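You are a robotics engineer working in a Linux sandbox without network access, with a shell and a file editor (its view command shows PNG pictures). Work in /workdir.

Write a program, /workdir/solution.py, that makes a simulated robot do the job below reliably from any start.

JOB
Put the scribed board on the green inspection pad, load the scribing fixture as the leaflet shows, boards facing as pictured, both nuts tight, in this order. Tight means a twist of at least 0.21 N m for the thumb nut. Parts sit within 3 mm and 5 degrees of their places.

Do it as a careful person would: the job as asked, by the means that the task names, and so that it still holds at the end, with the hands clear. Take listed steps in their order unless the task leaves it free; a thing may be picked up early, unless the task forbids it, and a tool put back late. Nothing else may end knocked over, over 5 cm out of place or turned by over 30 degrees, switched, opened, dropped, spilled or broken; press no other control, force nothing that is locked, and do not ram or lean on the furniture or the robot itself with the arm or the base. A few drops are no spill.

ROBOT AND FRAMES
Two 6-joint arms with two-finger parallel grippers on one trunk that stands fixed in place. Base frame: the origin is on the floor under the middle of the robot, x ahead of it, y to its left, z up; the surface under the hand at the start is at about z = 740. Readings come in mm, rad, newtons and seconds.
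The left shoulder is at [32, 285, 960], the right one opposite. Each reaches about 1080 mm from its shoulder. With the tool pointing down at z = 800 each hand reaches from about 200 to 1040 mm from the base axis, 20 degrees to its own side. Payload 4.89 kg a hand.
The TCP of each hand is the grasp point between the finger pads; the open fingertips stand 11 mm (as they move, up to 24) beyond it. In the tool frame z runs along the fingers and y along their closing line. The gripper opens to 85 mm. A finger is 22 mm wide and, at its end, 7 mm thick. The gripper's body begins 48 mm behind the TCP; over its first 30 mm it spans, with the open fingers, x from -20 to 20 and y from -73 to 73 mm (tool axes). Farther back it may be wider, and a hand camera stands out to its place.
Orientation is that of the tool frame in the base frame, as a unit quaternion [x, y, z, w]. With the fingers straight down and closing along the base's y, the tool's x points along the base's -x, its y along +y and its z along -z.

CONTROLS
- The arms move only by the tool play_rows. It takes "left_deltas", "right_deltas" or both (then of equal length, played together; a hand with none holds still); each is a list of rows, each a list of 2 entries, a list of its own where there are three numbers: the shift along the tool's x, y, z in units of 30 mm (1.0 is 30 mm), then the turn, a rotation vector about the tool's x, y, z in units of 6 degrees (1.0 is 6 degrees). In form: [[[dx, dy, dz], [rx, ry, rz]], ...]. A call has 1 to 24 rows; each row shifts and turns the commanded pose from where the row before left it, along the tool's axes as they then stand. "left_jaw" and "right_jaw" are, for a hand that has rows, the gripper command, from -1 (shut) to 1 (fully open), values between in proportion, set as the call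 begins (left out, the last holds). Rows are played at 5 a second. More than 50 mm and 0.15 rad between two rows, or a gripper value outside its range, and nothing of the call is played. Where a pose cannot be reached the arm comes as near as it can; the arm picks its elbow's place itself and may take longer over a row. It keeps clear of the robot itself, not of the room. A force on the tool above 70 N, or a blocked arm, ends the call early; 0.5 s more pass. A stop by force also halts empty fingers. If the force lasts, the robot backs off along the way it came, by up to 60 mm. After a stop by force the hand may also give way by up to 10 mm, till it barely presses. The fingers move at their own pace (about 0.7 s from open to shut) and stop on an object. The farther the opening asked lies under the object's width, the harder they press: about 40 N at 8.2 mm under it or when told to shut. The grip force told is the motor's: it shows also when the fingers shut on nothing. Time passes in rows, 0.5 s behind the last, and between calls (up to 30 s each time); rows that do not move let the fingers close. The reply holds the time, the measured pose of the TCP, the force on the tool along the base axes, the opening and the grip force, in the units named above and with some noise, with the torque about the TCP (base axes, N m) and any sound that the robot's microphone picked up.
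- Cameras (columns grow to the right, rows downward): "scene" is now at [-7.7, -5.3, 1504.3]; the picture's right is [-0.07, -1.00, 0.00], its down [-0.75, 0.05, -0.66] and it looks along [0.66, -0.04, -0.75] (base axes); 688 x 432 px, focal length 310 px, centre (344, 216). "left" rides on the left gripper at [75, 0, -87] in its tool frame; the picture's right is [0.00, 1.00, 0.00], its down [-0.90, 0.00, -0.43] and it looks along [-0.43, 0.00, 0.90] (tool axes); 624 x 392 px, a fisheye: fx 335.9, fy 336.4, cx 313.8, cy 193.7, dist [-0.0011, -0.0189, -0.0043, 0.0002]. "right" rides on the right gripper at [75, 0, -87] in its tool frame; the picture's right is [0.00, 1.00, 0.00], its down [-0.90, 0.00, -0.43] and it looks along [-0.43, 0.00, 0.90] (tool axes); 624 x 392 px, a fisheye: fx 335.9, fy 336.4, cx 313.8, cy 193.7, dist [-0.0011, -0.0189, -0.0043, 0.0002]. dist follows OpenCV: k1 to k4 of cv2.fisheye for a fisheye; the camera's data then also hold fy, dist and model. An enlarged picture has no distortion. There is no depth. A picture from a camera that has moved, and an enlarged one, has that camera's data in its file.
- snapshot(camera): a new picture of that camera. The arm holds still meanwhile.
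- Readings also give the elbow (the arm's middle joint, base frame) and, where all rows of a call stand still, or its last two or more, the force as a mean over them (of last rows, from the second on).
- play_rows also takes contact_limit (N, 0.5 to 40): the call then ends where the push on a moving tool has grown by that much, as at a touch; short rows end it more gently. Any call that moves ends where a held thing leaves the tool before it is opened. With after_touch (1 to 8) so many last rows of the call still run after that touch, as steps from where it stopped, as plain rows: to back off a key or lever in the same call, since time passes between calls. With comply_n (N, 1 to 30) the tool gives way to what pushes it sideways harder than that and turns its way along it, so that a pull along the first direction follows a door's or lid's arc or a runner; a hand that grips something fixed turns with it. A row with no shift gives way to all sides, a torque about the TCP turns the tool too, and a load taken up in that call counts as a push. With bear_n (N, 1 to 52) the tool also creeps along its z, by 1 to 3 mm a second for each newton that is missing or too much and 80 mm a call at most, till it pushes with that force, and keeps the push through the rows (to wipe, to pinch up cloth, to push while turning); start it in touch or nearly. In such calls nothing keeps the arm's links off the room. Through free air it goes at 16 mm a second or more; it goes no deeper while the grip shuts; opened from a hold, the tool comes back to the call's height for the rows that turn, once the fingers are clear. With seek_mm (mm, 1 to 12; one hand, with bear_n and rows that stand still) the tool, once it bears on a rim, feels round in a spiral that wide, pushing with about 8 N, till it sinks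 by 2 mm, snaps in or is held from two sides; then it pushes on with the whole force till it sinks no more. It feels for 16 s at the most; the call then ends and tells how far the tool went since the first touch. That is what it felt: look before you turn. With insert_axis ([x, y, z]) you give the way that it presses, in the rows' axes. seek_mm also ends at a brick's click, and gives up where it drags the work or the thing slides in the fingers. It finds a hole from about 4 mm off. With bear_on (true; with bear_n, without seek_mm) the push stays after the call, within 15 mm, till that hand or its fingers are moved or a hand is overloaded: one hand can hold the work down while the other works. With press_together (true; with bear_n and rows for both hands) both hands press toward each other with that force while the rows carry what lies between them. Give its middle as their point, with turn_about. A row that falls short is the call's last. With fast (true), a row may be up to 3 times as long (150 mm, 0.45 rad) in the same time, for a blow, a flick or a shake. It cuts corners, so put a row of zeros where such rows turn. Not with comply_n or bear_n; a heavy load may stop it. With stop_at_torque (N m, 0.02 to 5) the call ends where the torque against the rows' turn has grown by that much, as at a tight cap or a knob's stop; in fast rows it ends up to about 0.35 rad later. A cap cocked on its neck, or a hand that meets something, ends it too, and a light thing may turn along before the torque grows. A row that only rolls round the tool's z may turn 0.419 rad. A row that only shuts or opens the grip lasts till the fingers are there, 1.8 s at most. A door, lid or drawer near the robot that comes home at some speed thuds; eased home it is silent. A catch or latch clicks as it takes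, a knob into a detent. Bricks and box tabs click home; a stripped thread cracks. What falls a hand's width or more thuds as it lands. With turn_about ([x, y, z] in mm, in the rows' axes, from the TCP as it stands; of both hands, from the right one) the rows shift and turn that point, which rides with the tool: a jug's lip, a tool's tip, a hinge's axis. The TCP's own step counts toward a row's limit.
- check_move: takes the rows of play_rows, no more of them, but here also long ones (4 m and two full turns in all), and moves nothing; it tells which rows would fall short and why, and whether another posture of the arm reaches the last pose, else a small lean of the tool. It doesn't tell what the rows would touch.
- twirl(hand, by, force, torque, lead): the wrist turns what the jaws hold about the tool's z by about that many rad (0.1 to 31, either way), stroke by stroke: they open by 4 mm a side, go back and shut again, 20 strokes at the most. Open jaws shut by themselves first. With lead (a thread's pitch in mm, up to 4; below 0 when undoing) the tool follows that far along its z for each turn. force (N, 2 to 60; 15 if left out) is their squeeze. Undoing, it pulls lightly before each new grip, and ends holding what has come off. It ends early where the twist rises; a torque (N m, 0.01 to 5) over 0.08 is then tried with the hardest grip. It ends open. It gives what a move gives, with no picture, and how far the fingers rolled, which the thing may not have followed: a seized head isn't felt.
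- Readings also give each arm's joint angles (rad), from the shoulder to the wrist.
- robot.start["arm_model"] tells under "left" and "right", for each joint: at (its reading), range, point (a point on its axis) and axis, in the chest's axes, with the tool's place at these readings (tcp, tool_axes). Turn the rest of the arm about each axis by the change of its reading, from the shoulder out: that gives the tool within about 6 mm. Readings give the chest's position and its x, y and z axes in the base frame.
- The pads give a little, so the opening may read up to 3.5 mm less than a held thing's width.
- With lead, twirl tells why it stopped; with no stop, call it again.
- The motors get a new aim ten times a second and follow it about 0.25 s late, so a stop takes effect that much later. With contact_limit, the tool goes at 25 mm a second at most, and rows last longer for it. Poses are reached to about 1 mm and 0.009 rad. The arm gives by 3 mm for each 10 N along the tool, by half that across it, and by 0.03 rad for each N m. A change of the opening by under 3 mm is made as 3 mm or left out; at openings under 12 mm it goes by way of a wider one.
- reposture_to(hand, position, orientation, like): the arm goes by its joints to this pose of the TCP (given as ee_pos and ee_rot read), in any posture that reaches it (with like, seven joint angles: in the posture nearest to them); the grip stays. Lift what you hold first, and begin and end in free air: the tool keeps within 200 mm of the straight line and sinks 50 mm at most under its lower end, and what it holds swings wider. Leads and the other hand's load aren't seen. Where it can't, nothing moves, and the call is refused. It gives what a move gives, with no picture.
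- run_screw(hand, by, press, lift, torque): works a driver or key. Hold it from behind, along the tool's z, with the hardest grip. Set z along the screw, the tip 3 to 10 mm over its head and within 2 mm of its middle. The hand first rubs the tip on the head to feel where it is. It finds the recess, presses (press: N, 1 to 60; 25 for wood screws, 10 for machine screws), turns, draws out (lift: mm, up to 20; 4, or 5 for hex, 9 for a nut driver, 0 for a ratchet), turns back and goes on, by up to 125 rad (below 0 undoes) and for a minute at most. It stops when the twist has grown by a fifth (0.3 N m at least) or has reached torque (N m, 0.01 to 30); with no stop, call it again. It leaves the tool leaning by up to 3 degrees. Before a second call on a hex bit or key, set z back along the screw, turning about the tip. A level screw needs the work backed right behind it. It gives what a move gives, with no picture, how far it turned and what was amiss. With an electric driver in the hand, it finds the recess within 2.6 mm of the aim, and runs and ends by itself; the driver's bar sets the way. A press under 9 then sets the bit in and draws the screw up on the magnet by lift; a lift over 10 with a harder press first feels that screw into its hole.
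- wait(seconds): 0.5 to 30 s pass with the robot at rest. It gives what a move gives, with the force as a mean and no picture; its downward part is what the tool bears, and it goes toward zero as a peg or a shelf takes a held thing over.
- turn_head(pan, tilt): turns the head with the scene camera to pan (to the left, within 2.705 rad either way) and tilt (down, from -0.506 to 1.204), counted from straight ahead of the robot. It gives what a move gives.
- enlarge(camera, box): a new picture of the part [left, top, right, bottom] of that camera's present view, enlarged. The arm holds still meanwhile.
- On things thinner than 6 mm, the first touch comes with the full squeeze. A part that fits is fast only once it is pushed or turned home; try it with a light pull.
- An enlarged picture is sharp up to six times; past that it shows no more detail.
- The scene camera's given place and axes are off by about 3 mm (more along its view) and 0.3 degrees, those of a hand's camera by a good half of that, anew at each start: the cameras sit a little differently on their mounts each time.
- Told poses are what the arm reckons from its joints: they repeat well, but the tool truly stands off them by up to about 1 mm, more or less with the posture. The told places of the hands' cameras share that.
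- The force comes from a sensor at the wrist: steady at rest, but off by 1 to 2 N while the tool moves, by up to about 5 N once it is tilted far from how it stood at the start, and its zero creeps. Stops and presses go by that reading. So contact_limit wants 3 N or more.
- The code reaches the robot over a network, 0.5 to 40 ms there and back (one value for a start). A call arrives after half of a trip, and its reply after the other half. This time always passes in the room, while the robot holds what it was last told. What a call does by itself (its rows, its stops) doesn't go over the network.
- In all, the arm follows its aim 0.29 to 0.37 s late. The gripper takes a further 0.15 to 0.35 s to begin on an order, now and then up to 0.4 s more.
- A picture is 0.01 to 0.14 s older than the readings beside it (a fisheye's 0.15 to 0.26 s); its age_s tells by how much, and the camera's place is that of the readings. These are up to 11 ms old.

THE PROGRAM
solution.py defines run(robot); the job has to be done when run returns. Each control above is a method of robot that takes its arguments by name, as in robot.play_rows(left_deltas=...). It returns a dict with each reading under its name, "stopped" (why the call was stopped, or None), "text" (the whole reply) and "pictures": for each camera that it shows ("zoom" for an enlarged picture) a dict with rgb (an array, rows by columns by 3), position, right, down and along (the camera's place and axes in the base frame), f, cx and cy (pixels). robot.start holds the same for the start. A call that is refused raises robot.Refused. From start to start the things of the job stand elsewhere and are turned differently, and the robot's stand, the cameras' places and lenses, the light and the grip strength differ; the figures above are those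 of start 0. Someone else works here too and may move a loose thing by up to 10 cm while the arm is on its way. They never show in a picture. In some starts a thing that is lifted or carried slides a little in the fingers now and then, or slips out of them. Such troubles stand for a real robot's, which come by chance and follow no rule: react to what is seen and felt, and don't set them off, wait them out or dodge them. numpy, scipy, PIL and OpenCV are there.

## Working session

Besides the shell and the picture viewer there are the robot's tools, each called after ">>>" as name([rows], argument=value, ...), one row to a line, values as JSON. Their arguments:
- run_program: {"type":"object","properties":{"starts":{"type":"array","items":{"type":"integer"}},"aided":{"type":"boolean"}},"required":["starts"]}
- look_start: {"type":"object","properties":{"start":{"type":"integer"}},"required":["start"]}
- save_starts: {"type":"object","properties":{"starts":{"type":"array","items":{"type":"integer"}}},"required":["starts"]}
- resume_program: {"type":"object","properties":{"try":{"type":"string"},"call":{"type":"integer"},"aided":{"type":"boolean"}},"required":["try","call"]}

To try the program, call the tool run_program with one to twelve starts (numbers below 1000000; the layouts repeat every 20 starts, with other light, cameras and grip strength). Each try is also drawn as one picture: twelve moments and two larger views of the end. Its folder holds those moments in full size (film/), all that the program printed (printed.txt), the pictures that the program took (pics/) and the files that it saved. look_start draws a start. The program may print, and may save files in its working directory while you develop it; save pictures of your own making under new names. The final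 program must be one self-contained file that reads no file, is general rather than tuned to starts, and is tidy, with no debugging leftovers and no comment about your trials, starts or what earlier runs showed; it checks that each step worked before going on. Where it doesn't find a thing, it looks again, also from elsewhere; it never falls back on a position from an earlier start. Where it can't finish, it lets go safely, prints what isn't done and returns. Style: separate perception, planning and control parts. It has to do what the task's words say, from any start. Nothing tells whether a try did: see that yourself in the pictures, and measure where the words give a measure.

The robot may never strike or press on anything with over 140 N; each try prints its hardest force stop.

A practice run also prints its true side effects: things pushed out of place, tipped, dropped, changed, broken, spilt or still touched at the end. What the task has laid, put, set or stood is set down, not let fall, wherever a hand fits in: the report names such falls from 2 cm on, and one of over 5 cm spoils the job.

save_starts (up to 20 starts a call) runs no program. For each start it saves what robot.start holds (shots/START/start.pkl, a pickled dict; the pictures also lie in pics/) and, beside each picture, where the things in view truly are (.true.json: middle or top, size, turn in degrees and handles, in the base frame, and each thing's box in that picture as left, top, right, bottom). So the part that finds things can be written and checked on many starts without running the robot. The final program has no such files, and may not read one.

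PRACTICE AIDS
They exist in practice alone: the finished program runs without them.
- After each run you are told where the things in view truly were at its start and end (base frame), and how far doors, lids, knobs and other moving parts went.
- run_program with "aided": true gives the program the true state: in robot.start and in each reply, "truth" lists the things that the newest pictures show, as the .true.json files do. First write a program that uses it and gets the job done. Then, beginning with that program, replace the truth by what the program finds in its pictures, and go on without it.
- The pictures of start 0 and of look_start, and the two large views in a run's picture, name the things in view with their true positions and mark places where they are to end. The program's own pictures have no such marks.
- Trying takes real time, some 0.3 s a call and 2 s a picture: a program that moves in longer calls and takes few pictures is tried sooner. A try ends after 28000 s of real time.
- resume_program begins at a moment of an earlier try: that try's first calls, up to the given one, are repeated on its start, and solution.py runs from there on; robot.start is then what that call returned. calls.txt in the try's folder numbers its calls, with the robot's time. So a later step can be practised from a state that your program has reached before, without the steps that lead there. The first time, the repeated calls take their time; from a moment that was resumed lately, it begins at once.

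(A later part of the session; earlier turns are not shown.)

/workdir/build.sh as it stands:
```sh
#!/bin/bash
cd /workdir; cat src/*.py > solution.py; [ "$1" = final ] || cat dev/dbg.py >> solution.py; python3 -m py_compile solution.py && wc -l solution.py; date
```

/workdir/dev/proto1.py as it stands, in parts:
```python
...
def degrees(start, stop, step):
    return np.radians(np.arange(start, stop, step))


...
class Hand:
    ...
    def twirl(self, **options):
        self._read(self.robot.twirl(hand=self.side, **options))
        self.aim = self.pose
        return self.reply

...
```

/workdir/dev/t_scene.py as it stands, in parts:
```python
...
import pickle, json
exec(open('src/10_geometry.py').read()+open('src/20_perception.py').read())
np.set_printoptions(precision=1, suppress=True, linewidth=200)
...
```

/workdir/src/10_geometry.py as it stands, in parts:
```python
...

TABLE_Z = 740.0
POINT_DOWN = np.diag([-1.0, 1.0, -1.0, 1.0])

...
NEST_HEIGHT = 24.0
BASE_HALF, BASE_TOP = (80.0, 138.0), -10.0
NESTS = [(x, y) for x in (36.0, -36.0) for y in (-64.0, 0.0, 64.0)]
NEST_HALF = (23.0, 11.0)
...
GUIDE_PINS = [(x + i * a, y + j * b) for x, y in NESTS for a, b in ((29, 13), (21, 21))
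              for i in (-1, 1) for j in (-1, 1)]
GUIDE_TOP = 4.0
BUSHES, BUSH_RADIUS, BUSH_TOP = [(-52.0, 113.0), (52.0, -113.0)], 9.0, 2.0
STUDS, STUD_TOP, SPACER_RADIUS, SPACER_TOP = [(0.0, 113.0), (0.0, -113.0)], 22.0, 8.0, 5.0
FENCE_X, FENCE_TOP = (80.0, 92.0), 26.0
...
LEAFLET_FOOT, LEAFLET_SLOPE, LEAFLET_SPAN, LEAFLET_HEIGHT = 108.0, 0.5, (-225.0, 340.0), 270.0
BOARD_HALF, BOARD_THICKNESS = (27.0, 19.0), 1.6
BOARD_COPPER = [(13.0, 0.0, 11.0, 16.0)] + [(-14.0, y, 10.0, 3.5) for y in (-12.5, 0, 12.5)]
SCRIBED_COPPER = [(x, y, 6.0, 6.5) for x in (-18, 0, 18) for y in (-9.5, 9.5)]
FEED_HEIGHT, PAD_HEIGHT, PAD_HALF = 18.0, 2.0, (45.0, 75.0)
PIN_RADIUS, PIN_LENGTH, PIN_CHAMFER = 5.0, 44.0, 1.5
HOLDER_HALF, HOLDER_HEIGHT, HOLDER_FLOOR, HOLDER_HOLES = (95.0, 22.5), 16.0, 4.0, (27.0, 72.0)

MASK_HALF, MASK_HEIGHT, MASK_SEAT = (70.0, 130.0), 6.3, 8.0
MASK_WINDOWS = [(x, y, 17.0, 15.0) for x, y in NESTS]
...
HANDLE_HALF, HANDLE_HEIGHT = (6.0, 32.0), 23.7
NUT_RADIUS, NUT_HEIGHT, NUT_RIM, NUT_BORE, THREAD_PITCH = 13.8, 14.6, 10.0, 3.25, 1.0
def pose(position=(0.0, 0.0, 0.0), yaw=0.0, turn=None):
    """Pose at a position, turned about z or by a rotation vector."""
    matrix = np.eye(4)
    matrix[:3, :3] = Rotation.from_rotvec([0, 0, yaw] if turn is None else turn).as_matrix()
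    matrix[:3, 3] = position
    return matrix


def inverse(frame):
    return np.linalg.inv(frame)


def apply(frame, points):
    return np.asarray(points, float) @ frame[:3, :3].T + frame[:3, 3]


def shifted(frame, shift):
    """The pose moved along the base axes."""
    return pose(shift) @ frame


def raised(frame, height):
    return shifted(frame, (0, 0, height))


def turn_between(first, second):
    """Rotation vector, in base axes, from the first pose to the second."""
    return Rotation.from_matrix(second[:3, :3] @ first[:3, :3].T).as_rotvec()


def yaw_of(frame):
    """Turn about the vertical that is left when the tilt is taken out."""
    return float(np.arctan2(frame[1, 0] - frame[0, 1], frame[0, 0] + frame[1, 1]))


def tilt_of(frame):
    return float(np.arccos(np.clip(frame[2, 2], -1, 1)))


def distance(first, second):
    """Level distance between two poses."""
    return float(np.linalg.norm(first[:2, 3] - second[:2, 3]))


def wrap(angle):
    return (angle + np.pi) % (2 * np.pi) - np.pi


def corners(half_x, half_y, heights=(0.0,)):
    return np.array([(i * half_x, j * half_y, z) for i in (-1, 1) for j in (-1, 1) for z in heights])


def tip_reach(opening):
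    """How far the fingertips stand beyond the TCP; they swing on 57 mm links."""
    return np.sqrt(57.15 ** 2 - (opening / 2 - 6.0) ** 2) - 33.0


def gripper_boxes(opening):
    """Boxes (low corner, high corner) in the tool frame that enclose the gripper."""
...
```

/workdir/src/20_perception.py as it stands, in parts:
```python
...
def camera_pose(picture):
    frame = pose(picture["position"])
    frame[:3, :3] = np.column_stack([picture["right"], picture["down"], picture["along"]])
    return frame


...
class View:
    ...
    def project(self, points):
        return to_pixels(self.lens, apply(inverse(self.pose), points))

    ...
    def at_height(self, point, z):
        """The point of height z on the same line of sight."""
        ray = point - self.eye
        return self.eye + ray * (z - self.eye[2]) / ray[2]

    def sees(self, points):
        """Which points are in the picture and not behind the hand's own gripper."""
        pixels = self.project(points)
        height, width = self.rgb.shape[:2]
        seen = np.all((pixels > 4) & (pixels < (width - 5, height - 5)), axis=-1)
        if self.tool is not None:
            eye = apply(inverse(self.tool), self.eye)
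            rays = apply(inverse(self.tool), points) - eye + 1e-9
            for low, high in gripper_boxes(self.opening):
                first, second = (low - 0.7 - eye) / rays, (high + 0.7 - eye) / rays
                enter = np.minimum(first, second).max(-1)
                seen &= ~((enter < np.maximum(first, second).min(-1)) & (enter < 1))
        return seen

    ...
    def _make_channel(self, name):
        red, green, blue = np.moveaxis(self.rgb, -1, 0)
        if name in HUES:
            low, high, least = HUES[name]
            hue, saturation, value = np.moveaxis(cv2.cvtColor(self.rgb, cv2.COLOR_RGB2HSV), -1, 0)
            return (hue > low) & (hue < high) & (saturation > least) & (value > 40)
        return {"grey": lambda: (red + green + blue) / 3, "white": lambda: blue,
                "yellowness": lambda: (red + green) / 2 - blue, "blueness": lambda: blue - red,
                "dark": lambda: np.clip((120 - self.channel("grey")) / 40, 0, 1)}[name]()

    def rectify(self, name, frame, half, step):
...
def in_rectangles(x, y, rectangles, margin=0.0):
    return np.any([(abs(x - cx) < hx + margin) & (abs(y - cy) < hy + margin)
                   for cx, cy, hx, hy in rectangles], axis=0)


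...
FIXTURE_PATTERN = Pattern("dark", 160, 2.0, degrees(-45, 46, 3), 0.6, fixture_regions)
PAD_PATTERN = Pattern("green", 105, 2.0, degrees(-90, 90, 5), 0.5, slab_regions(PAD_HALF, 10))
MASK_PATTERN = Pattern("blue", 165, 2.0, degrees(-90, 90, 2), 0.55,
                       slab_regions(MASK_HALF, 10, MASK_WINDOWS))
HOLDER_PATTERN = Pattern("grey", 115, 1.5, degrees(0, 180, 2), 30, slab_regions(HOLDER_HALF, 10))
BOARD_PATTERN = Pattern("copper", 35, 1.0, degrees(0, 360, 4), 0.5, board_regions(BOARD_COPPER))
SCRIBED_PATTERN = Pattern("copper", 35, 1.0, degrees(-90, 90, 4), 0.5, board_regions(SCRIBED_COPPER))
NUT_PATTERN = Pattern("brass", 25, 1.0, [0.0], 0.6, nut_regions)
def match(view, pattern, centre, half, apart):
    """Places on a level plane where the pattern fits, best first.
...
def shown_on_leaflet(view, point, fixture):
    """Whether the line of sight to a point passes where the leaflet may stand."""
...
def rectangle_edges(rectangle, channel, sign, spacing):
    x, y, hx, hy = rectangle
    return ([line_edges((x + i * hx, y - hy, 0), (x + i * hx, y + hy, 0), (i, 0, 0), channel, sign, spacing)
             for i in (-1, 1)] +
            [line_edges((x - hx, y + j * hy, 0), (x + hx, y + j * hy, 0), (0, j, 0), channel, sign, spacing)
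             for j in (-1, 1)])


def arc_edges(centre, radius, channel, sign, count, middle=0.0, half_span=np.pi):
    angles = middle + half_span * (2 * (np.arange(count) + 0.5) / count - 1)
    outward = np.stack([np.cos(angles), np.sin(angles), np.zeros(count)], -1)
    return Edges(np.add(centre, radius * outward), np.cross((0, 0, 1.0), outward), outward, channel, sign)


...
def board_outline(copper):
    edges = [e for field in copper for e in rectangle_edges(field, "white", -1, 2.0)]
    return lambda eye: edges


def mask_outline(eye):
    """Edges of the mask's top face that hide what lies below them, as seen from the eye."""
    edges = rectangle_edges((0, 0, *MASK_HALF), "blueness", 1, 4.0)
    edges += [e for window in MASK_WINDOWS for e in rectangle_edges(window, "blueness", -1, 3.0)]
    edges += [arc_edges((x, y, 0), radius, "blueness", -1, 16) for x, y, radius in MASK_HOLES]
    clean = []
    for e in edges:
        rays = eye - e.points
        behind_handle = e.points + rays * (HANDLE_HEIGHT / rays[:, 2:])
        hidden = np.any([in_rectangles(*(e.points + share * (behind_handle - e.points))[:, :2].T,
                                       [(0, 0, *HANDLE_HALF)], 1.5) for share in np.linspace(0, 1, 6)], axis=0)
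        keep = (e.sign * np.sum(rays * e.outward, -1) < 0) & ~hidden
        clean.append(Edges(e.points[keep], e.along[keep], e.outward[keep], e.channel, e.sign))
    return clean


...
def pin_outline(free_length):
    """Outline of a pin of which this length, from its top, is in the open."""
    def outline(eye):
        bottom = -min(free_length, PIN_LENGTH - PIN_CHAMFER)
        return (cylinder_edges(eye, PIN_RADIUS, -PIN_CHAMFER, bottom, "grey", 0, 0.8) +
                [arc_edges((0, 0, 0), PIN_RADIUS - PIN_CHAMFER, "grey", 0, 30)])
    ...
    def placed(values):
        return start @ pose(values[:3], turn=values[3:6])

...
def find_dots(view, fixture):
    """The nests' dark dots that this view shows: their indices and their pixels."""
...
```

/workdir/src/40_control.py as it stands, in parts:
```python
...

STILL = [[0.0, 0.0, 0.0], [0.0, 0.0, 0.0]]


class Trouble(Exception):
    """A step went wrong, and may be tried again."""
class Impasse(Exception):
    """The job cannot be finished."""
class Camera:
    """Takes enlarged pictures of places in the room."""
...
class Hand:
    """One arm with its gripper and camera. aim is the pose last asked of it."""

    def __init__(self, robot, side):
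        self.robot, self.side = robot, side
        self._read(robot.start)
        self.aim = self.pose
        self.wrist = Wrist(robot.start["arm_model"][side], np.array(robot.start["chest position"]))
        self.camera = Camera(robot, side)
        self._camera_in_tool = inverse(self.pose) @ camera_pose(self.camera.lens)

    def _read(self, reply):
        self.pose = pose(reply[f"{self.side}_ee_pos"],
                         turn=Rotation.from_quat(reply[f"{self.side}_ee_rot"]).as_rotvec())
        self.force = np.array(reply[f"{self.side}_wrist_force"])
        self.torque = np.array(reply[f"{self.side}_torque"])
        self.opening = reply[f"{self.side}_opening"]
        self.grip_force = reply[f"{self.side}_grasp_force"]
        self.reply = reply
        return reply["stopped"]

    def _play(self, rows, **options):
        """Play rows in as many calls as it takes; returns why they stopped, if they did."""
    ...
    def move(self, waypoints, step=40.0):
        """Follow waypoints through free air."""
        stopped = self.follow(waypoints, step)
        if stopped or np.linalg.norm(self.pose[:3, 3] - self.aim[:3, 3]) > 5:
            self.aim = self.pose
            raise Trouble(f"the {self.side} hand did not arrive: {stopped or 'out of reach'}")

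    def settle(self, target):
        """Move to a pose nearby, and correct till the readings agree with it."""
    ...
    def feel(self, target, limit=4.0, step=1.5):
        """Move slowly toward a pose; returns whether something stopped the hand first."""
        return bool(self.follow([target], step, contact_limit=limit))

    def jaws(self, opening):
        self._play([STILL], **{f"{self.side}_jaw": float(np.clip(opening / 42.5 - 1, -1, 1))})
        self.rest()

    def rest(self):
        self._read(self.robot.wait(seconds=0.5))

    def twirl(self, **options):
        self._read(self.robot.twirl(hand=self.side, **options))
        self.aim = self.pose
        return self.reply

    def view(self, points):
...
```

```bash
cd /workdir && cat > solution.py <<'EOF'
import numpy as np
from scipy.spatial.transform import Rotation as R
S=[[0,0,0],[0,0,0]]
def show(t,r):
    m=R.from_quat(r["right_ee_rot"]).as_matrix()
    print(t, r["time_s"], r["right_ee_pos"], "yaw %.1f"%np.degrees(np.arctan2(-m[0,1],m[1,1])), r["right_wrist_force"], r["right_torque"], r["right_opening"], r["right_grasp_force"], r["stopped"])
    return r
def run(robot):
    show("0",robot.wait(seconds=0.5))
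    robot.play_rows(right_deltas=[[[0,0,0.1],[0,0,0]],S])
    show("0",robot.wait(seconds=0.5))
    robot.play_rows(right_deltas=[S],right_jaw=-1)
    show("shut",robot.wait(seconds=0.5))
    for i in range(14):
        robot.play_rows(right_deltas=[[[0,0,0],[0,0,0.25]],S])
        r=show("roll",robot.wait(seconds=0.5))
        if abs(r["right_torque"][2])>0.55: break
    robot.play_rows(right_deltas=[S],right_jaw=0)
    show("open",robot.wait(seconds=0.5))
    robot.play_rows(right_deltas=[S],right_jaw=-1)
    show("shut",robot.wait(seconds=0.5))
    for i in range(14):
        robot.play_rows(right_deltas=[[[0,0,0],[0,0,-0.25]],S])
        r=show("back",robot.wait(seconds=0.5))
EOF
```

```text
(no output)
```

>>> resume_program(try="007_start0", call=320)

```text
start 0: the program ran to its end; ended at 679 s after 65 calls; force stops 0; side effects: fx nut1 is still touched; picture: runs/009_start0/film.png
truly, at the start (base frame, mm): scribed board middle [629.0, -20.0, 765.0], turned -90.0 degrees; green inspection pad top [515.0, -20.0, 742.0], turned 90.0 degrees; small copper board middle [677.0, 386.0, 759.0], turned -113.0 degrees; small copper board middle [650.0, 328.0, 759.0], turned 63.0 degrees; small copper board middle [623.0, 270.0, 759.0], turned -118.0 degrees; small copper board middle [611.0, 416.0, 759.0], turned 68.0 degrees; small copper board middle [585.0, 358.0, 759.0], turned -114.0 degrees; small copper board middle [558.0, 300.0, 759.0], turned 62.0 degrees; window mask middle [794.0, -439.0, 755.0], turned -45.0 degrees; locating pin middle [546.0, -193.0, 766.0], turned 66.0 degrees; locating pin middle [528.0, -234.0, 766.0], turned 66.0 degrees; thumb nut middle [719.0, -244.0, 747.0], turned -32.0 degrees; thumb nut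 middle [540.0, -125.0, 747.0], turned 10.0 degrees; pin holder middle [517.0, -259.0, 748.0], turned -114.0 degrees; feed plate middle [617.0, 343.0, 749.0], turned -115.0 degrees; leaflet middle [879.0, -12.0, 873.0], turned -90.0 degrees
truly, at the end (base frame, mm): scribed board middle [519.0, -22.0, 743.0], turned -90.0 degrees; green inspection pad top [515.0, -20.0, 742.0], turned 90.0 degrees; small copper board middle [629.0, -20.0, 765.0], turned -90.0 degrees; small copper board middle [629.0, 44.0, 765.0], turned -90.0 degrees; small copper board middle [701.0, 44.0, 765.0], turned -90.0 degrees; small copper board middle [629.0, -84.0, 765.0], turned -90.0 degrees; small copper board middle [701.0, -20.0, 765.0], turned -90.0 degrees; small copper board middle [701.0, -84.0, 765.0], turned -90.0 degrees; window mask middle [665.0, -19.0, 781.0], turned -90.0 degrees; locating pin middle [718.0, -133.0, 776.0], turned 67.0 degrees; locating pin middle [613.0, 93.0, 776.0], turned 60.0 degrees; thumb nut middle [719.0, -244.0, 747.0], turned -32.0 degrees; thumb nut middle [665.0, 93.0, 779.0], turned 149.0 degrees; leaflet middle [879.0, -12.0, 873.0], turned -90.0 degrees; feed plate middle [617.0, 343.0, 749.0], turned -115.0 degrees; pin holder middle [517.0, -257.0, 748.0], turned -113.0 degrees
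01.4] yaw 4.1 [-0.4, -1.9, 0.3] [0.36, 0.08, 0.15] 28.2 39.7 None
roll 626.0 [665.2, 92.9, 801.4] yaw 2.7 [1.0, 1.1, -0.4] [-0.08, 0.02, 0.21] 28.2 39.9 None
roll 628.0 [665.2, 92.9, 801.4] yaw 1.3 [-0.6, -1.4, 0.2] [0.23, 0.07, 0.09] 28.2 40.2 None
roll 630.1 [665.2, 92.9, 801.3] yaw -0.5 [-0.5, -1.5, 0.5] [0.26, 0.09, 0.12] 28.2 40.2 None
roll 632.2 [665.1, 92.9, 801.3] yaw -1.8 [-0.5, -0.1, -0.4] [0.2, 0.0, 0.16] 28.2 40.1 None
roll 634.3 [665.1, 92.9, 801.3] yaw -3.1 [-0.7, -2.0, 0.4] [0.29, 0.08, 0.13] 28.2 40.1 None
roll 636.3 [665.1, 92.9, 801.3] yaw -4.8 [0.9, 0.1, -0.2] [-0.14, 0.06, 0.16] 27.5 40.2 None
roll 638.4 [665.1, 92.9, 801.3] yaw -6.3 [-0.4, -1.1, 0.0] [0.27, 0.07, 0.02] 27.5 40.0 None
roll 640.5 [665.1, 92.9, 801.2] yaw -7.9 [-0.4, -2.5, 0.5] [0.12, 0.11, 0.02] 27.5 39.5 None
roll 642.5 [665.1, 92.9, 801.2] yaw -9.5 [-1.1, -2.8, 0.5] [0.35, 0.07, -0.04] 27.5 39.6 None
roll 644.6 [665.1, 92.9, 801.2] yaw -11.1 [-0.5, -1.5, 0.1] [0.28, 0.07, -0.09] 27.2 39.7 None
open 647.1 [665.1, 92.9, 801.2] yaw -11.1 [-0.3, -0.9, 0.0] [0.12, -0.01, 0.04] 42.2 0.1 None
shut 650.1 [665.1, 92.9, 801.2] yaw -11.4 [0.1, 0.4, -0.2] [0.18, 0.01, -0.03] 27.2 40.2 None
back 652.2 [665.1, 92.9, 801.2] yaw -9.8 [0.8, 0.2, -0.4] [-0.14, -0.01, -0.1] 27.2 39.6 None
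back 654.3 [665.1, 92.9, 801.1] yaw -8.3 [-0.8, -1.8, 0.1] [0.33, 0.07, -0.17] 27.2 40.0 None
back 656.3 [665.1, 92.9, 801.1] yaw -6.8 [-0.2, -2.1, 0.2] [0.02, 0.08, -0.11] 27.2 39.7 None
back 658.4 [665.1, 92.9, 801.1] yaw -5.3 [-0.2, -1.4, -0.1] [0.31, 0.13, -0.15] 27.2 40.2 None
back 660.5 [665.1, 92.9, 801.1] yaw -3.9 [-0.4, -0.1, -0.4] [0.19, 0.03, -0.09] 27.2 39.9 None
back 662.5 [665.1, 92.9, 801.1] yaw -2.1 [0.4, -1.2, 0.0] [0.01, 0.07, -0.11] 27.2 39.8 None
back 664.6 [665.1, 92.9, 801.1] yaw -0.7 [0.1, 0.3, -0.4] [-0.01, -0.09, -0.06] 27.2 40.1 None
back 666.7 [665.1, 92.9, 801.1] yaw 0.6 [0.7, -2.3, 0.3] [0.17, 0.14, -0.05] 27.2 40.0 None
back 668.8 [665.1, 92.9, 801.1] yaw 2.3 [-0.3, -0.6, -0.1] [0.27, 0.05, -0.07] 27.2 40.1 None
back 670.8 [665.1, 92.9, 801.1] yaw 3.7 [-0.4, -1.7, 0.0] [0.12, 0.05, -0.08] 27.2 39.8 None
back 672.9 [665.1, 92.9, 801.1] yaw 5.2 [0.1, -0.5, -0.8] [-0.09, -0.09, -0.05] 27.2 40.3 None
back 675.0 [665.1, 92.9, 801.1] yaw 6.8 [-0.4, -0.7, -0.4] [0.24, 0.04, -0.04] 27.2 39.5 None
back 677.1 [665.1, 92.9, 801.1] yaw 8.3 [-0.3, -2.2, 0.2] [0.19, 0.07, -0.06] 27.2 39.8 None
back 679.2 [665.1, 92.9, 801.1] yaw 9.9 [-0.3, -0.8, -0.8] [0.08, -0.02, -0.03] 27.2 40.2 None
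```

```bash
cd /workdir && head -12 runs/009_start0/printed.txt | cut -c1-150; cat > solution.py <<'EOF'
import numpy as np
from scipy.spatial.transform import Rotation as R
S=[[0,0,0],[0,0,0]]
def show(t,r):
    m=R.from_quat(r["right_ee_rot"]).as_matrix()
    print(t, r["time_s"], r["right_ee_pos"], "yaw %.1f"%np.degrees(np.arctan2(-m[0,1],m[1,1])), r["right_torque"], r["right_opening"], [l for l in r["text"].split("\n") if not l.startswith(("left","right","chest","head","time"))])
    return r
def nut(robot):
    r=robot.snapshot(camera="right")
    tr=r["truth"]
    print("   ",[t for t in tr if "nut" in str(t.get("name",t))][:2])
def run(robot):
    robot.play_rows(right_deltas=[[[0,0,0.1],[0,0,0]],S])
    nut(robot)
    for tq in (0.05,0.1,0.2,0.3,0.3,0.4,0.5,0.7,1.0):
        show("twirl %.2f"%tq,robot.twirl(hand="right",by=20 if tq<0.06 else 4,force=15,torque=tq))
        nut(robot)
EOF
```

```text
0 611.1 [665.1, 93.1, 804.5] yaw 9.9 [-0.3, -0.5, -0.6] [0.06, -0.01, 0.03] 40.3 0.0 None
0 613.2 [665.2, 92.9, 801.6] yaw 9.9 [-0.1, -0.3, -0.4] [0.02, 0.01, 0.04] 40.3 0.1 None
shut 615.6 [665.2, 92.9, 801.6] yaw 9.9 [-0.4, -2.3, 0.7] [0.09, 0.07, 0.02] 27.5 39.5 None
roll 617.7 [665.2, 92.9, 801.5] yaw 8.7 [-0.3, -2.5, 0.6] [0.04, 0.05, 0.23] 27.5 39.9 None
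roll 619.8 [665.2, 92.9, 801.5] yaw 7.3 [0.8, -1.1, -0.4] [-0.15, 0.02, 0.28] 28.2 39.7 None
roll 621.9 [665.2, 92.9, 801.5] yaw 6.0 [-0.4, -1.7, -0.1] [0.29, 0.09, 0.13] 28.2 39.7 None
roll 623.9 [665.2, 92.9, 801.4] yaw 4.1 [-0.4, -1.9, 0.3] [0.36, 0.08, 0.15] 28.2 39.7 None
roll 626.0 [665.2, 92.9, 801.4] yaw 2.7 [1.0, 1.1, -0.4] [-0.08, 0.02, 0.21] 28.2 39.9 None
roll 628.0 [665.2, 92.9, 801.4] yaw 1.3 [-0.6, -1.4, 0.2] [0.23, 0.07, 0.09] 28.2 40.2 None
roll 630.1 [665.2, 92.9, 801.3] yaw -0.5 [-0.5, -1.5, 0.5] [0.26, 0.09, 0.12] 28.2 40.2 None
roll 632.2 [665.1, 92.9, 801.3] yaw -1.8 [-0.5, -0.1, -0.4] [0.2, 0.0, 0.16] 28.2 40.1 None
roll 634.3 [665.1, 92.9, 801.3] yaw -3.1 [-0.7, -2.0, 0.4] [0.29, 0.08, 0.13] 28.2 40.1 None
```

>>> resume_program(try="007_start0", call=319, aided=true)

```text
start 0: the program ran to its end; ended at 770 s after 20 calls; force stops 0; side effects: none; picture: runs/010_start0/film.png
truly, at the start (base frame, mm): scribed board middle [629.0, -20.0, 765.0], turned -90.0 degrees; green inspection pad top [515.0, -20.0, 742.0], turned 90.0 degrees; small copper board middle [677.0, 386.0, 759.0], turned -113.0 degrees; small copper board middle [650.0, 328.0, 759.0], turned 63.0 degrees; small copper board middle [623.0, 270.0, 759.0], turned -118.0 degrees; small copper board middle [611.0, 416.0, 759.0], turned 68.0 degrees; small copper board middle [585.0, 358.0, 759.0], turned -114.0 degrees; small copper board middle [558.0, 300.0, 759.0], turned 62.0 degrees; window mask middle [794.0, -439.0, 755.0], turned -45.0 degrees; locating pin middle [546.0, -193.0, 766.0], turned 66.0 degrees; locating pin middle [528.0, -234.0, 766.0], turned 66.0 degrees; thumb nut middle [719.0, -244.0, 747.0], turned -32.0 degrees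; thumb nut middle [540.0, -125.0, 747.0], turned 10.0 degrees; pin holder middle [517.0, -259.0, 748.0], turned -114.0 degrees; feed plate middle [617.0, 343.0, 749.0], turned -115.0 degrees; leaflet middle [879.0, -12.0, 873.0], turned -90.0 degrees
truly, at the end (base frame, mm): scribed board middle [519.0, -22.0, 743.0], turned -90.0 degrees; green inspection pad top [515.0, -20.0, 742.0], turned 90.0 degrees; small copper board middle [629.0, -20.0, 765.0], turned -90.0 degrees; small copper board middle [629.0, 44.0, 765.0], turned -90.0 degrees; small copper board middle [701.0, 44.0, 765.0], turned -90.0 degrees; small copper board middle [629.0, -84.0, 765.0], turned -90.0 degrees; small copper board middle [701.0, -20.0, 765.0], turned -90.0 degrees; small copper board middle [701.0, -84.0, 765.0], turned -90.0 degrees; window mask middle [665.0, -20.0, 781.0], turned -90.0 degrees; locating pin middle [717.0, -133.0, 776.0], turned 67.0 degrees; locating pin middle [613.0, 93.0, 776.0], turned 60.0 degrees; thumb nut middle [719.0, -244.0, 747.0], turned -32.0 degrees; thumb nut middle [665.0, 93.0, 779.0], turned 119.0 degrees; leaflet middle [879.0, -12.0, 873.0], turned -90.0 degrees; feed plate middle [617.0, 343.0, 749.0], turned -115.0 degrees; pin holder middle [517.0, -257.0, 748.0], turned -113.0 degrees
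ed: the twist at the wrist rose to the torque asked for']
    [{'name': 'thumb nut', 'centre': [719.0, -244.0, 747.0], 'size': [28.0, 27.0, 15.0], 'yaw': -32.0, 'tilt': 0, 'foot_top_z': [740.0, 755.0]}, {'name': 'thumb nut', 'centre': [665.0, 93.0, 779.0], 'size': [28.0, 27.0, 15.0], 'yaw': 129.0, 'tilt': 0, 'foot_top_z': [772.0, 787.0]}]
twirl 0.30 670.4 [665.3, 93.3, 803.4] yaw 54.7 [0.06, 0.03, 0.02] 40.6 ['fingers rolled: 0.0', 'strokes: 2', 'stopped: the twist at the wrist rose to the torque asked for']
    [{'name': 'thumb nut', 'centre': [719.0, -244.0, 747.0], 'size': [28.0, 27.0, 15.0], 'yaw': -32.0, 'tilt': 0, 'foot_top_z': [740.0, 755.0]}, {'name': 'thumb nut', 'centre': [665.0, 93.0, 779.0], 'size': [28.0, 27.0, 15.0], 'yaw': 126.0, 'tilt': 0, 'foot_top_z': [772.0, 787.0]}]
twirl 0.40 683.2 [665.5, 93.3, 803.4] yaw 49.7 [0.02, 0.06, 0.04] 40.6 ['fingers rolled: 0.0', 'strokes: 2', 'stopped: the twist at the wrist rose to the torque asked for']
    [{'name': 'thumb nut', 'centre': [719.0, -244.0, 747.0], 'size': [28.0, 27.0, 15.0], 'yaw': -32.0, 'tilt': 0, 'foot_top_z': [740.0, 755.0]}, {'name': 'thumb nut', 'centre': [665.0, 93.0, 779.0], 'size': [28.0, 27.0, 15.0], 'yaw': 123.0, 'tilt': 0, 'foot_top_z': [772.0, 787.0]}]
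twirl 0.50 727.0 [665.5, 93.4, 803.1] yaw 43.9 [0.11, 0.04, 0.02] 40.0 ['fingers rolled: 3.002', 'strokes: 6', 'stopped: the twist at the wrist rose to the torque asked for']
    [{'name': 'thumb nut', 'centre': [719.0, -244.0, 747.0], 'size': [28.0, 27.0, 15.0], 'yaw': -32.0, 'tilt': 0, 'foot_top_z': [740.0, 755.0]}, {'name': 'thumb nut', 'centre': [665.0, 93.0, 779.0], 'size': [28.0, 27.0, 15.0], 'yaw': 121.0, 'tilt': 0, 'foot_top_z': [772.0, 787.0]}]
twirl 0.70 748.6 [665.8, 93.0, 802.8] yaw -3.1 [0.05, 0.14, 0.01] 40.6 ['fingers rolled: 3.997', 'strokes: 3']
    [{'name': 'thumb nut', 'centre': [719.0, -244.0, 747.0], 'size': [28.0, 27.0, 15.0], 'yaw': -32.0, 'tilt': 0, 'foot_top_z': [740.0, 755.0]}, {'name': 'thumb nut', 'centre': [665.0, 93.0, 779.0], 'size': [28.0, 27.0, 15.0], 'yaw': 120.0, 'tilt': 0, 'foot_top_z': [772.0, 787.0]}]
twirl 1.00 769.5 [664.7, 93.2, 802.4] yaw -51.1 [0.04, 0.07, 0.02] 41.6 ['fingers rolled: 3.997', 'strokes: 3']
    [{'name': 'thumb nut', 'centre': [719.0, -244.0, 747.0], 'size': [28.0, 27.0, 15.0], 'yaw': -32.0, 'tilt': 0, 'foot_top_z': [740.0, 755.0]}, {'name': 'thumb nut', 'centre': [665.0, 93.0, 779.0], 'size': [28.0, 27.0, 15.0], 'yaw': 119.0, 'tilt': 0, 'foot_top_z': [772.0, 787.0]}]
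```

```bash
cd /workdir && python3 - <<'EOF'
import re
for l in open('runs/010_start0/printed.txt'):
    if l.startswith('   '): print('   ', re.findall(r"'centre': \[665.*?'tilt': \d+", l))
    else: print(l.strip()[:220])
EOF
ls runs/007_start0 | grep -v '^d[0-9]'; ls runs/010_start0
```

```text
    ["'centre': [665.0, 93.0, 782.0], 'size': [28.0, 27.0, 15.0], 'yaw': 22.0, 'tilt': 0"]
twirl 0.05 609.5 [665.2, 93.3, 802.9] yaw -121.8 [0.1, 0.06, 0.03] 40.6 ['fingers rolled: 15.708', 'strokes: 6']
    ["'centre': [665.0, 93.0, 779.0], 'size': [28.0, 27.0, 15.0], 'yaw': -158.0, 'tilt': 0"]
twirl 0.10 633.1 [665.2, 93.3, 803.3] yaw 75.0 [0.02, 0.0, 0.04] 40.6 ['fingers rolled: 0.506', 'strokes: 2', 'stopped: the twist at the wrist rose to the torque asked for']
    ["'centre': [665.0, 93.0, 779.0], 'size': [28.0, 27.0, 15.0], 'yaw': 158.0, 'tilt': 0"]
twirl 0.20 645.8 [665.2, 93.3, 803.4] yaw 64.0 [0.1, 0.02, 0.03] 41.9 ['fingers rolled: 0.017', 'strokes: 2', 'stopped: the twist at the wrist rose to the torque asked for']
    ["'centre': [665.0, 93.0, 779.0], 'size': [28.0, 27.0, 15.0], 'yaw': 141.0, 'tilt': 0"]
twirl 0.30 658.0 [665.2, 93.1, 803.4] yaw 58.3 [0.09, 0.06, 0.04] 40.6 ['fingers rolled: 0.0', 'strokes: 2', 'stopped: the twist at the wrist rose to the torque asked for']
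    ["'centre': [665.0, 93.0, 779.0], 'size': [28.0, 27.0, 15.0], 'yaw': 129.0, 'tilt': 0"]
twirl 0.30 670.4 [665.3, 93.3, 803.4] yaw 54.7 [0.06, 0.03, 0.02] 40.6 ['fingers rolled: 0.0', 'strokes: 2', 'stopped: the twist at the wrist rose to the torque asked for']
    ["'centre': [665.0, 93.0, 779.0], 'size': [28.0, 27.0, 15.0], 'yaw': 126.0, 'tilt': 0"]
twirl 0.40 683.2 [665.5, 93.3, 803.4] yaw 49.7 [0.02, 0.06, 0.04] 40.6 ['fingers rolled: 0.0', 'strokes: 2', 'stopped: the twist at the wrist rose to the torque asked for']
    ["'centre': [665.0, 93.0, 779.0], 'size': [28.0, 27.0, 15.0], 'yaw': 123.0, 'tilt': 0"]
twirl 0.50 727.0 [665.5, 93.4, 803.1] yaw 43.9 [0.11, 0.04, 0.02] 40.0 ['fingers rolled: 3.002', 'strokes: 6', 'stopped: the twist at the wrist rose to the torque asked for']
    ["'centre': [665.0, 93.0, 779.0], 'size': [28.0, 27.0, 15.0], 'yaw': 121.0, 'tilt': 0"]
twirl 0.70 748.6 [665.8, 93.0, 802.8] yaw -3.1 [0.05, 0.14, 0.01] 40.6 ['fingers rolled: 3.997', 'strokes: 3']
    ["'centre': [665.0, 93.0, 779.0], 'size': [28.0, 27.0, 15.0], 'yaw': 120.0, 'tilt': 0"]
twirl 1.00 769.5 [664.7, 93.2, 802.4] yaw -51.1 [0.04, 0.07, 0.02] 41.6 ['fingers rolled: 3.997', 'strokes: 3']
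    ["'centre': [665.0, 93.0, 779.0], 'size': [28.0, 27.0, 15.0], 'yaw': 119.0, 'tilt': 0"]
calls.txt
film
film.png
pics
printed.txt
solution.py
calls.txt
film
film.png
pics
printed.txt
solution.py
```

```bash
cd /workdir && python3 - <<'EOF'
import re
g=open('src/10_geometry.py').read()
g=g.replace('''def distance(first, second):''','''def levelled(frame):
    return pose(frame[:3, 3], yaw_of(frame))


def distance(first, second):''')
g=g.replace('MASK_HALF, MASK_HEIGHT, MASK_SEAT = (70.0, 130.0), 6.3, 8.0','MASK_HALF, MASK_HEIGHT, MASK_SEAT = (70.0, 130.0), 6.3, 8.3')
g=g.replace('''TABLE_Z = 740.0
''','''TABLE_Z, TABLE_X, TABLE_Y = 740.0, (330.0, 1020.0), (-590.0, 590.0)
''')
open('src/10_geometry.py','w').write(g)

p=open('src/20_perception.py').read()
p=p.replace('degrees(0, 180, 2), 30, slab','degrees(0, 180, 2), 42, slab')
p=p.replace('''def mask_outline(eye):''','''def holder_outline(eye):
    return rectangle_edges((0, 0, *HOLDER_HALF), "grey", 1, 3.0)


def pad_outline(eye):
    return rectangle_edges((0, 0, *PAD_HALF), "greenness", 1, 3.0)


def mask_outline(eye):''')
p=p.replace('''"blueness": lambda: blue - red,
''','''"blueness": lambda: blue - red,
                "greenness": lambda: green - (red + blue) / 2,
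''')
p=p.replace('(low - 0.7 - eye) / rays, (high + 0.7 - eye) / rays','(low - 1.5 - eye) / rays, (high + 1.5 - eye) / rays')
p+='''# ---- The kinds of things -----------------------------------------------------

# size: half extents and height; heights: over the table, where its top may be;
# support: the least share of its outline that has to show; twins: the turns
# about z that leave it the same.
Kind = namedtuple("Kind", "name pattern outline size heights support twins")

HALF_TURNS, ANY_TURN = (0.0, np.pi), tuple(degrees(0, 360, 5))
BOARD = Kind("copper board", BOARD_PATTERN, board_outline(BOARD_COPPER), (*BOARD_HALF, BOARD_THICKNESS),
             (FEED_HEIGHT + 1.6, 3.0, NEST_HEIGHT + 4.0, 11.0), 0.7, (0.0,))
SCRIBED = Kind("scribed board", SCRIBED_PATTERN, board_outline(SCRIBED_COPPER), BOARD.size,
               (NEST_HEIGHT + 1.6, 3.0, 15.0), 0.7, HALF_TURNS)
PIN = Kind("locating pin", None, pin_outline(30.0), (PIN_RADIUS, PIN_RADIUS, PIN_LENGTH),
           (HOLDER_FLOOR + PIN_LENGTH,), 0.5, ANY_TURN)
MASK = Kind("window mask", MASK_PATTERN, mask_outline, (*MASK_HALF, MASK_HEIGHT),
            (MASK_HEIGHT, 20.0, 35.0), 0.6, HALF_TURNS)
NUT = Kind("thumb nut", NUT_PATTERN, nut_outline, (NUT_RADIUS, NUT_RADIUS, NUT_HEIGHT),
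           (NUT_HEIGHT + 3.0, NUT_HEIGHT + 14.0, 45.0), 0.55, ANY_TURN)
HOLDER = Kind("pin holder", HOLDER_PATTERN, holder_outline, (*HOLDER_HALF, HOLDER_HEIGHT),
              (HOLDER_HEIGHT,), 0.6, HALF_TURNS)
PAD = Kind("inspection pad", PAD_PATTERN, pad_outline, (*PAD_HALF, PAD_HEIGHT), (PAD_HEIGHT,), 0.5, HALF_TURNS)

# How far a pose may be off before a fit: shifts along its axes, turns about them.
ON_TABLE = (3.0, 3.0, 0.5, 0.003, 0.003, 0.05)
NEARBY = (2.0, 2.0, 4.0, 0.03, 0.03, 0.05)
ANYHOW = (4.0, 4.0, 8.0, 0.2, 0.2, 0.1)


def box_points(kind, frame, margin=7.0):
    """Corners of a box round a part."""
    half_x, half_y, height = kind.size
    return apply(frame, corners(half_x + margin, half_y + margin, (margin, -height - margin)))


def measure(view, kind, expected):
    """The pose of a part that should be near the expected one, or None."""
    fit = fit_outline([view], kind.outline, expected, NEARBY, (2, 1, 0.5))
    if fit.support < (1 + kind.support) / 2 or tilt_of(inverse(expected) @ fit.pose) > 0.03:
        wider = fit_outline([view], kind.outline, expected, ANYHOW, (6, 4, 2, 2, 1, 1, 0.5))
        fit = wider if wider.support > fit.support + 0.03 else fit
    return fit.pose if fit.support >= kind.support else None


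def recognise(view, kind, centre, half):
    """Measured poses of the things of a kind that a close view shows round a place."""
    if kind is PIN:
        holes = [pose(apply(holder, (side * along, 0, PIN.heights[0] - HOLDER_HEIGHT)))
                 for holder in recognise(view, HOLDER, centre, half) for side in (-1, 1) for along in HOLDER_HOLES]
        fits = [fit_outline([view], PIN.outline, hole, (1, 1, 1, 0.02, 0.02, 0.001), (2, 1, 0.6)) for hole in holes]
        return [fit.pose for fit in fits if fit.support >= PIN.support]
    freedom = ON_TABLE if kind in (HOLDER, PAD) else ANYHOW
    poses = []
    for found in match(view, kind.pattern, (*centre[:2], TABLE_Z + kind.heights[0]), half, 1.4 * min(kind.size[:2]))[:12]:
        starts = [pose(view.at_height(found.pose[:3, 3], TABLE_Z + height), yaw_of(found.pose))
                  for height in kind.heights]
        fit = max((fit_outline([view], kind.outline, start, freedom, (4, 3, 2, 1, 0.6)) for start in starts),
                  key=lambda fit: fit.support)
        if fit.support >= kind.support and all(distance(fit.pose, other) > 10 for other in poses):
            poses.append(fit.pose)
    return poses


def on_bench(view, frame, fixture):
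    """Whether something seen can be a real thing on this table."""
    x, y = frame[:2, 3]
    return (TABLE_X[0] < x < TABLE_X[1] and TABLE_Y[0] < y < TABLE_Y[1] and
            not shown_on_leaflet(view, frame[:3, 3], fixture))


'''
open('src/20_perception.py','w').write(p)
EOF
cat > src/30_planning.py <<'EOF'
# =============================================================================
# Planning: grasps, routes and free places
# =============================================================================

# width: across the jaws; depths: of the fingertips under the part's top, best
# first; squeeze: how far under the width the jaws are driven; yaws: the hand's
# turns against the part; lead_in: the last, slow stretch down to its place.
Grip = namedtuple("Grip", "width depths squeeze yaws lead_in")
Grasp = namedtuple("Grasp", "pose opening clearance")

GRIPS = {BOARD.name: Grip(2 * BOARD_HALF[1], (6.0, 3.5, 1.6), 5.0, HALF_TURNS, 7.0),
         SCRIBED.name: Grip(2 * BOARD_HALF[1], (4.0, 1.6), 5.0, HALF_TURNS, 8.0),
         PIN.name: Grip(2 * PIN_RADIUS, (20.0,), 10.0, ANY_TURN, 16.0),
         MASK.name: Grip(2 * HANDLE_HALF[0], (-3.0,), 12.0, (np.pi / 2, -np.pi / 2), 32.0),
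         NUT.name: Grip(2 * NUT_RADIUS, (10.0, 7.0, 4.0), 9.0, ANY_TURN, 8.0)}

TRAVEL_Z = TABLE_Z + 110.0
LOOK_Z = TABLE_Z + 170.0
PARKING = {"left": (470.0, 400.0, TABLE_Z + 300.0), "right": (470.0, -430.0, TABLE_Z + 300.0)}


def hand_pose(position, yaw=0.0):
    return pose(position, yaw) @ POINT_DOWN


def hand_yaw(tool):
    return yaw_of(tool @ POINT_DOWN)


class Wrist:
    """The last joint's angle for a hand that points down, from the arm's model."""

    def __init__(self, model, chest):
        self.origin = (np.array(model["point"][0]) + chest)[:2]
        radial = np.subtract(model["tcp"], model["point"][0])[:2]
        shoulder = np.array(model["axis"][1][:2])
        self.offset = radial @ shoulder * np.sign(radial[0] * shoulder[1] - radial[1] * shoulder[0])
        self.sense = np.sign(model["axis"][-1][2])
        self.limit = min(np.abs(model["range"][-1]))
        tool = pose(np.add(model["tcp"], chest))
        tool[:3, :3] = np.transpose(model["tool_axes"])
        self.zero = model["at"][-1] - self.sense * (hand_yaw(tool) - self._heading(tool))

    def _heading(self, tool):
        x, y = tool[:2, 3] - self.origin
        return np.arctan2(y, x) - np.arcsin(np.clip(self.offset / np.hypot(x, y), -1, 1))

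    def angle(self, tool):
        return wrap(self.zero + self.sense * (hand_yaw(tool) - self._heading(tool)))

    def margin(self, tool):
        return self.limit - abs(self.angle(tool))

    def yaw_change(self, start, end):
        """The turn from one pose to another that does not cross the joint's stop."""
        return (self.sense * (self.angle(end) - self.angle(start)) +
                self._heading(end) - self._heading(start))


def interpolate(start, end, yaw_change, step, turn_step):
    """Poses after start up to end, on a straight line, turning by yaw_change."""
    level_end = pose(yaw=-yaw_change) @ end
    lean = turn_between(start, level_end)
    shift = end[:3, 3] - start[:3, 3]
    count = int(np.ceil(max(np.linalg.norm(shift) / step,
                            (abs(yaw_change) + np.linalg.norm(lean)) / turn_step, 1)))
    poses = []
    for share in np.arange(1, count + 1) / count:
        between = pose(yaw=share * yaw_change) @ pose(turn=share * lean) @ start
        between[:3, 3] = start[:3, 3] + share * shift
        poses.append(between)
    return poses


def leaflet_clearance(tool, fixture, load=0.0):
    """Distance from the hand, its camera and a load of that radius to the leaflet's zone."""
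    bodies = [((0, 0, 15), max(35.0, load)), ((0, 55, -50), 25), ((0, -55, -50), 25),
              ((75, 0, -85), 32), ((0, 0, -140), 60)]
    gaps = []
    for centre, radius in bodies:
        x, y, z = apply(inverse(fixture) @ tool, centre) + (0, 0, NEST_HEIGHT)
        gaps.append(max(LEAFLET_FOOT + LEAFLET_SLOPE * z - x, LEAFLET_SPAN[0] - y, y - LEAFLET_SPAN[1],
                        z - LEAFLET_HEIGHT) - radius)
    return min(gaps)


def route(start, end, wrist, fixture, load=0.0):
    """Waypoints up, across and down; the crossing is drawn back from the leaflet as needed."""
    height = max(TRAVEL_Z, min(start[2, 3], end[2, 3]))
    up, over = (raised(p, max(0.0, height - p[2, 3])) for p in (start, end))
    if fixture is None or (distance(start, end) < 25 and abs(wrist.yaw_change(start, end)) < 0.1):
        return [up, over, end]
    farthest = min(max(up[0, 3], over[0, 3]), TABLE_X[1] - load - 30)
    for lane in np.arange(farthest, TABLE_X[0], -15.0):
        back, ahead = (shifted(p, (min(0.0, lane - p[0, 3]), 0, 0)) for p in (up, over))
        crossing = [back] + interpolate(back, ahead, wrist.yaw_change(back, ahead), 25.0, 0.25)
        if min(leaflet_clearance(p, fixture, load) for p in crossing) >= 5:
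            return [up, back, ahead, over, end]
    return [up, over, end]


def look_pose(place, fixture, height=LOOK_Z):
    """A pose from which the hand's camera sees a place and what lies round it."""
    tool = hand_pose((min(place[0] - 10, TABLE_X[1] - 130), place[1], height))
    while leaflet_clearance(tool, fixture) < 15:
        tool = shifted(tool, (-10, 0, 0))
    return tool


def search_places():
    """Places from which the looks of a hand cover the table."""
    sides = np.arange(TABLE_Y[0] + 110, TABLE_Y[1], 190.0)
    return [np.array([x, y, TABLE_Z]) for row, x in enumerate(np.arange(TABLE_X[0] + 110, TABLE_X[1], 160.0))
            for y in sides[::(-1) ** row]]


def slab_points(half, top, centre=(0.0, 0.0), spacing=3.0):
    x, y = np.meshgrid(*(np.linspace(-h, h, int(2 * h / spacing) + 2) for h in half))
    return np.column_stack([x.ravel() + centre[0], y.ravel() + centre[1], np.full(x.size, top)])


def disc_points(radius, top, centre=(0.0, 0.0)):
    return np.vstack([arc_edges((*centre, top), r, "", 0, 24).points for r in (radius, radius / 2)])


def fixture_points():
    """Points on the fixture's upper surfaces, in its own frame."""
    fence = (FENCE_X[1] - FENCE_X[0]) / 2, BASE_HALF[1]
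    return np.vstack([slab_points(BASE_HALF, BASE_TOP), slab_points(fence, FENCE_TOP, (np.mean(FENCE_X), 0))] +
                     [slab_points((11, 9), -NEST_HEIGHT + 8, (0, y)) for y in (-147, 147)] +
                     [slab_points(NEST_HALF, 0.0, nest) for nest in NESTS] +
                     [disc_points(1.75, GUIDE_TOP, pin) for pin in GUIDE_PINS] +
                     [disc_points(BUSH_RADIUS, BUSH_TOP, bush) for bush in BUSHES] +
                     [disc_points(SPACER_RADIUS, SPACER_TOP, stud) for stud in STUDS] +
                     [disc_points(3.0, STUD_TOP, stud) for stud in STUDS])


def part_points(kind, frame):
    """Points on a part's upper surfaces, in the base frame."""
    if kind in (NUT, PIN):
        return apply(frame, disc_points(kind.size[0], 0.0))
    points = slab_points(kind.size[:2], 0.0)
    if kind is MASK:
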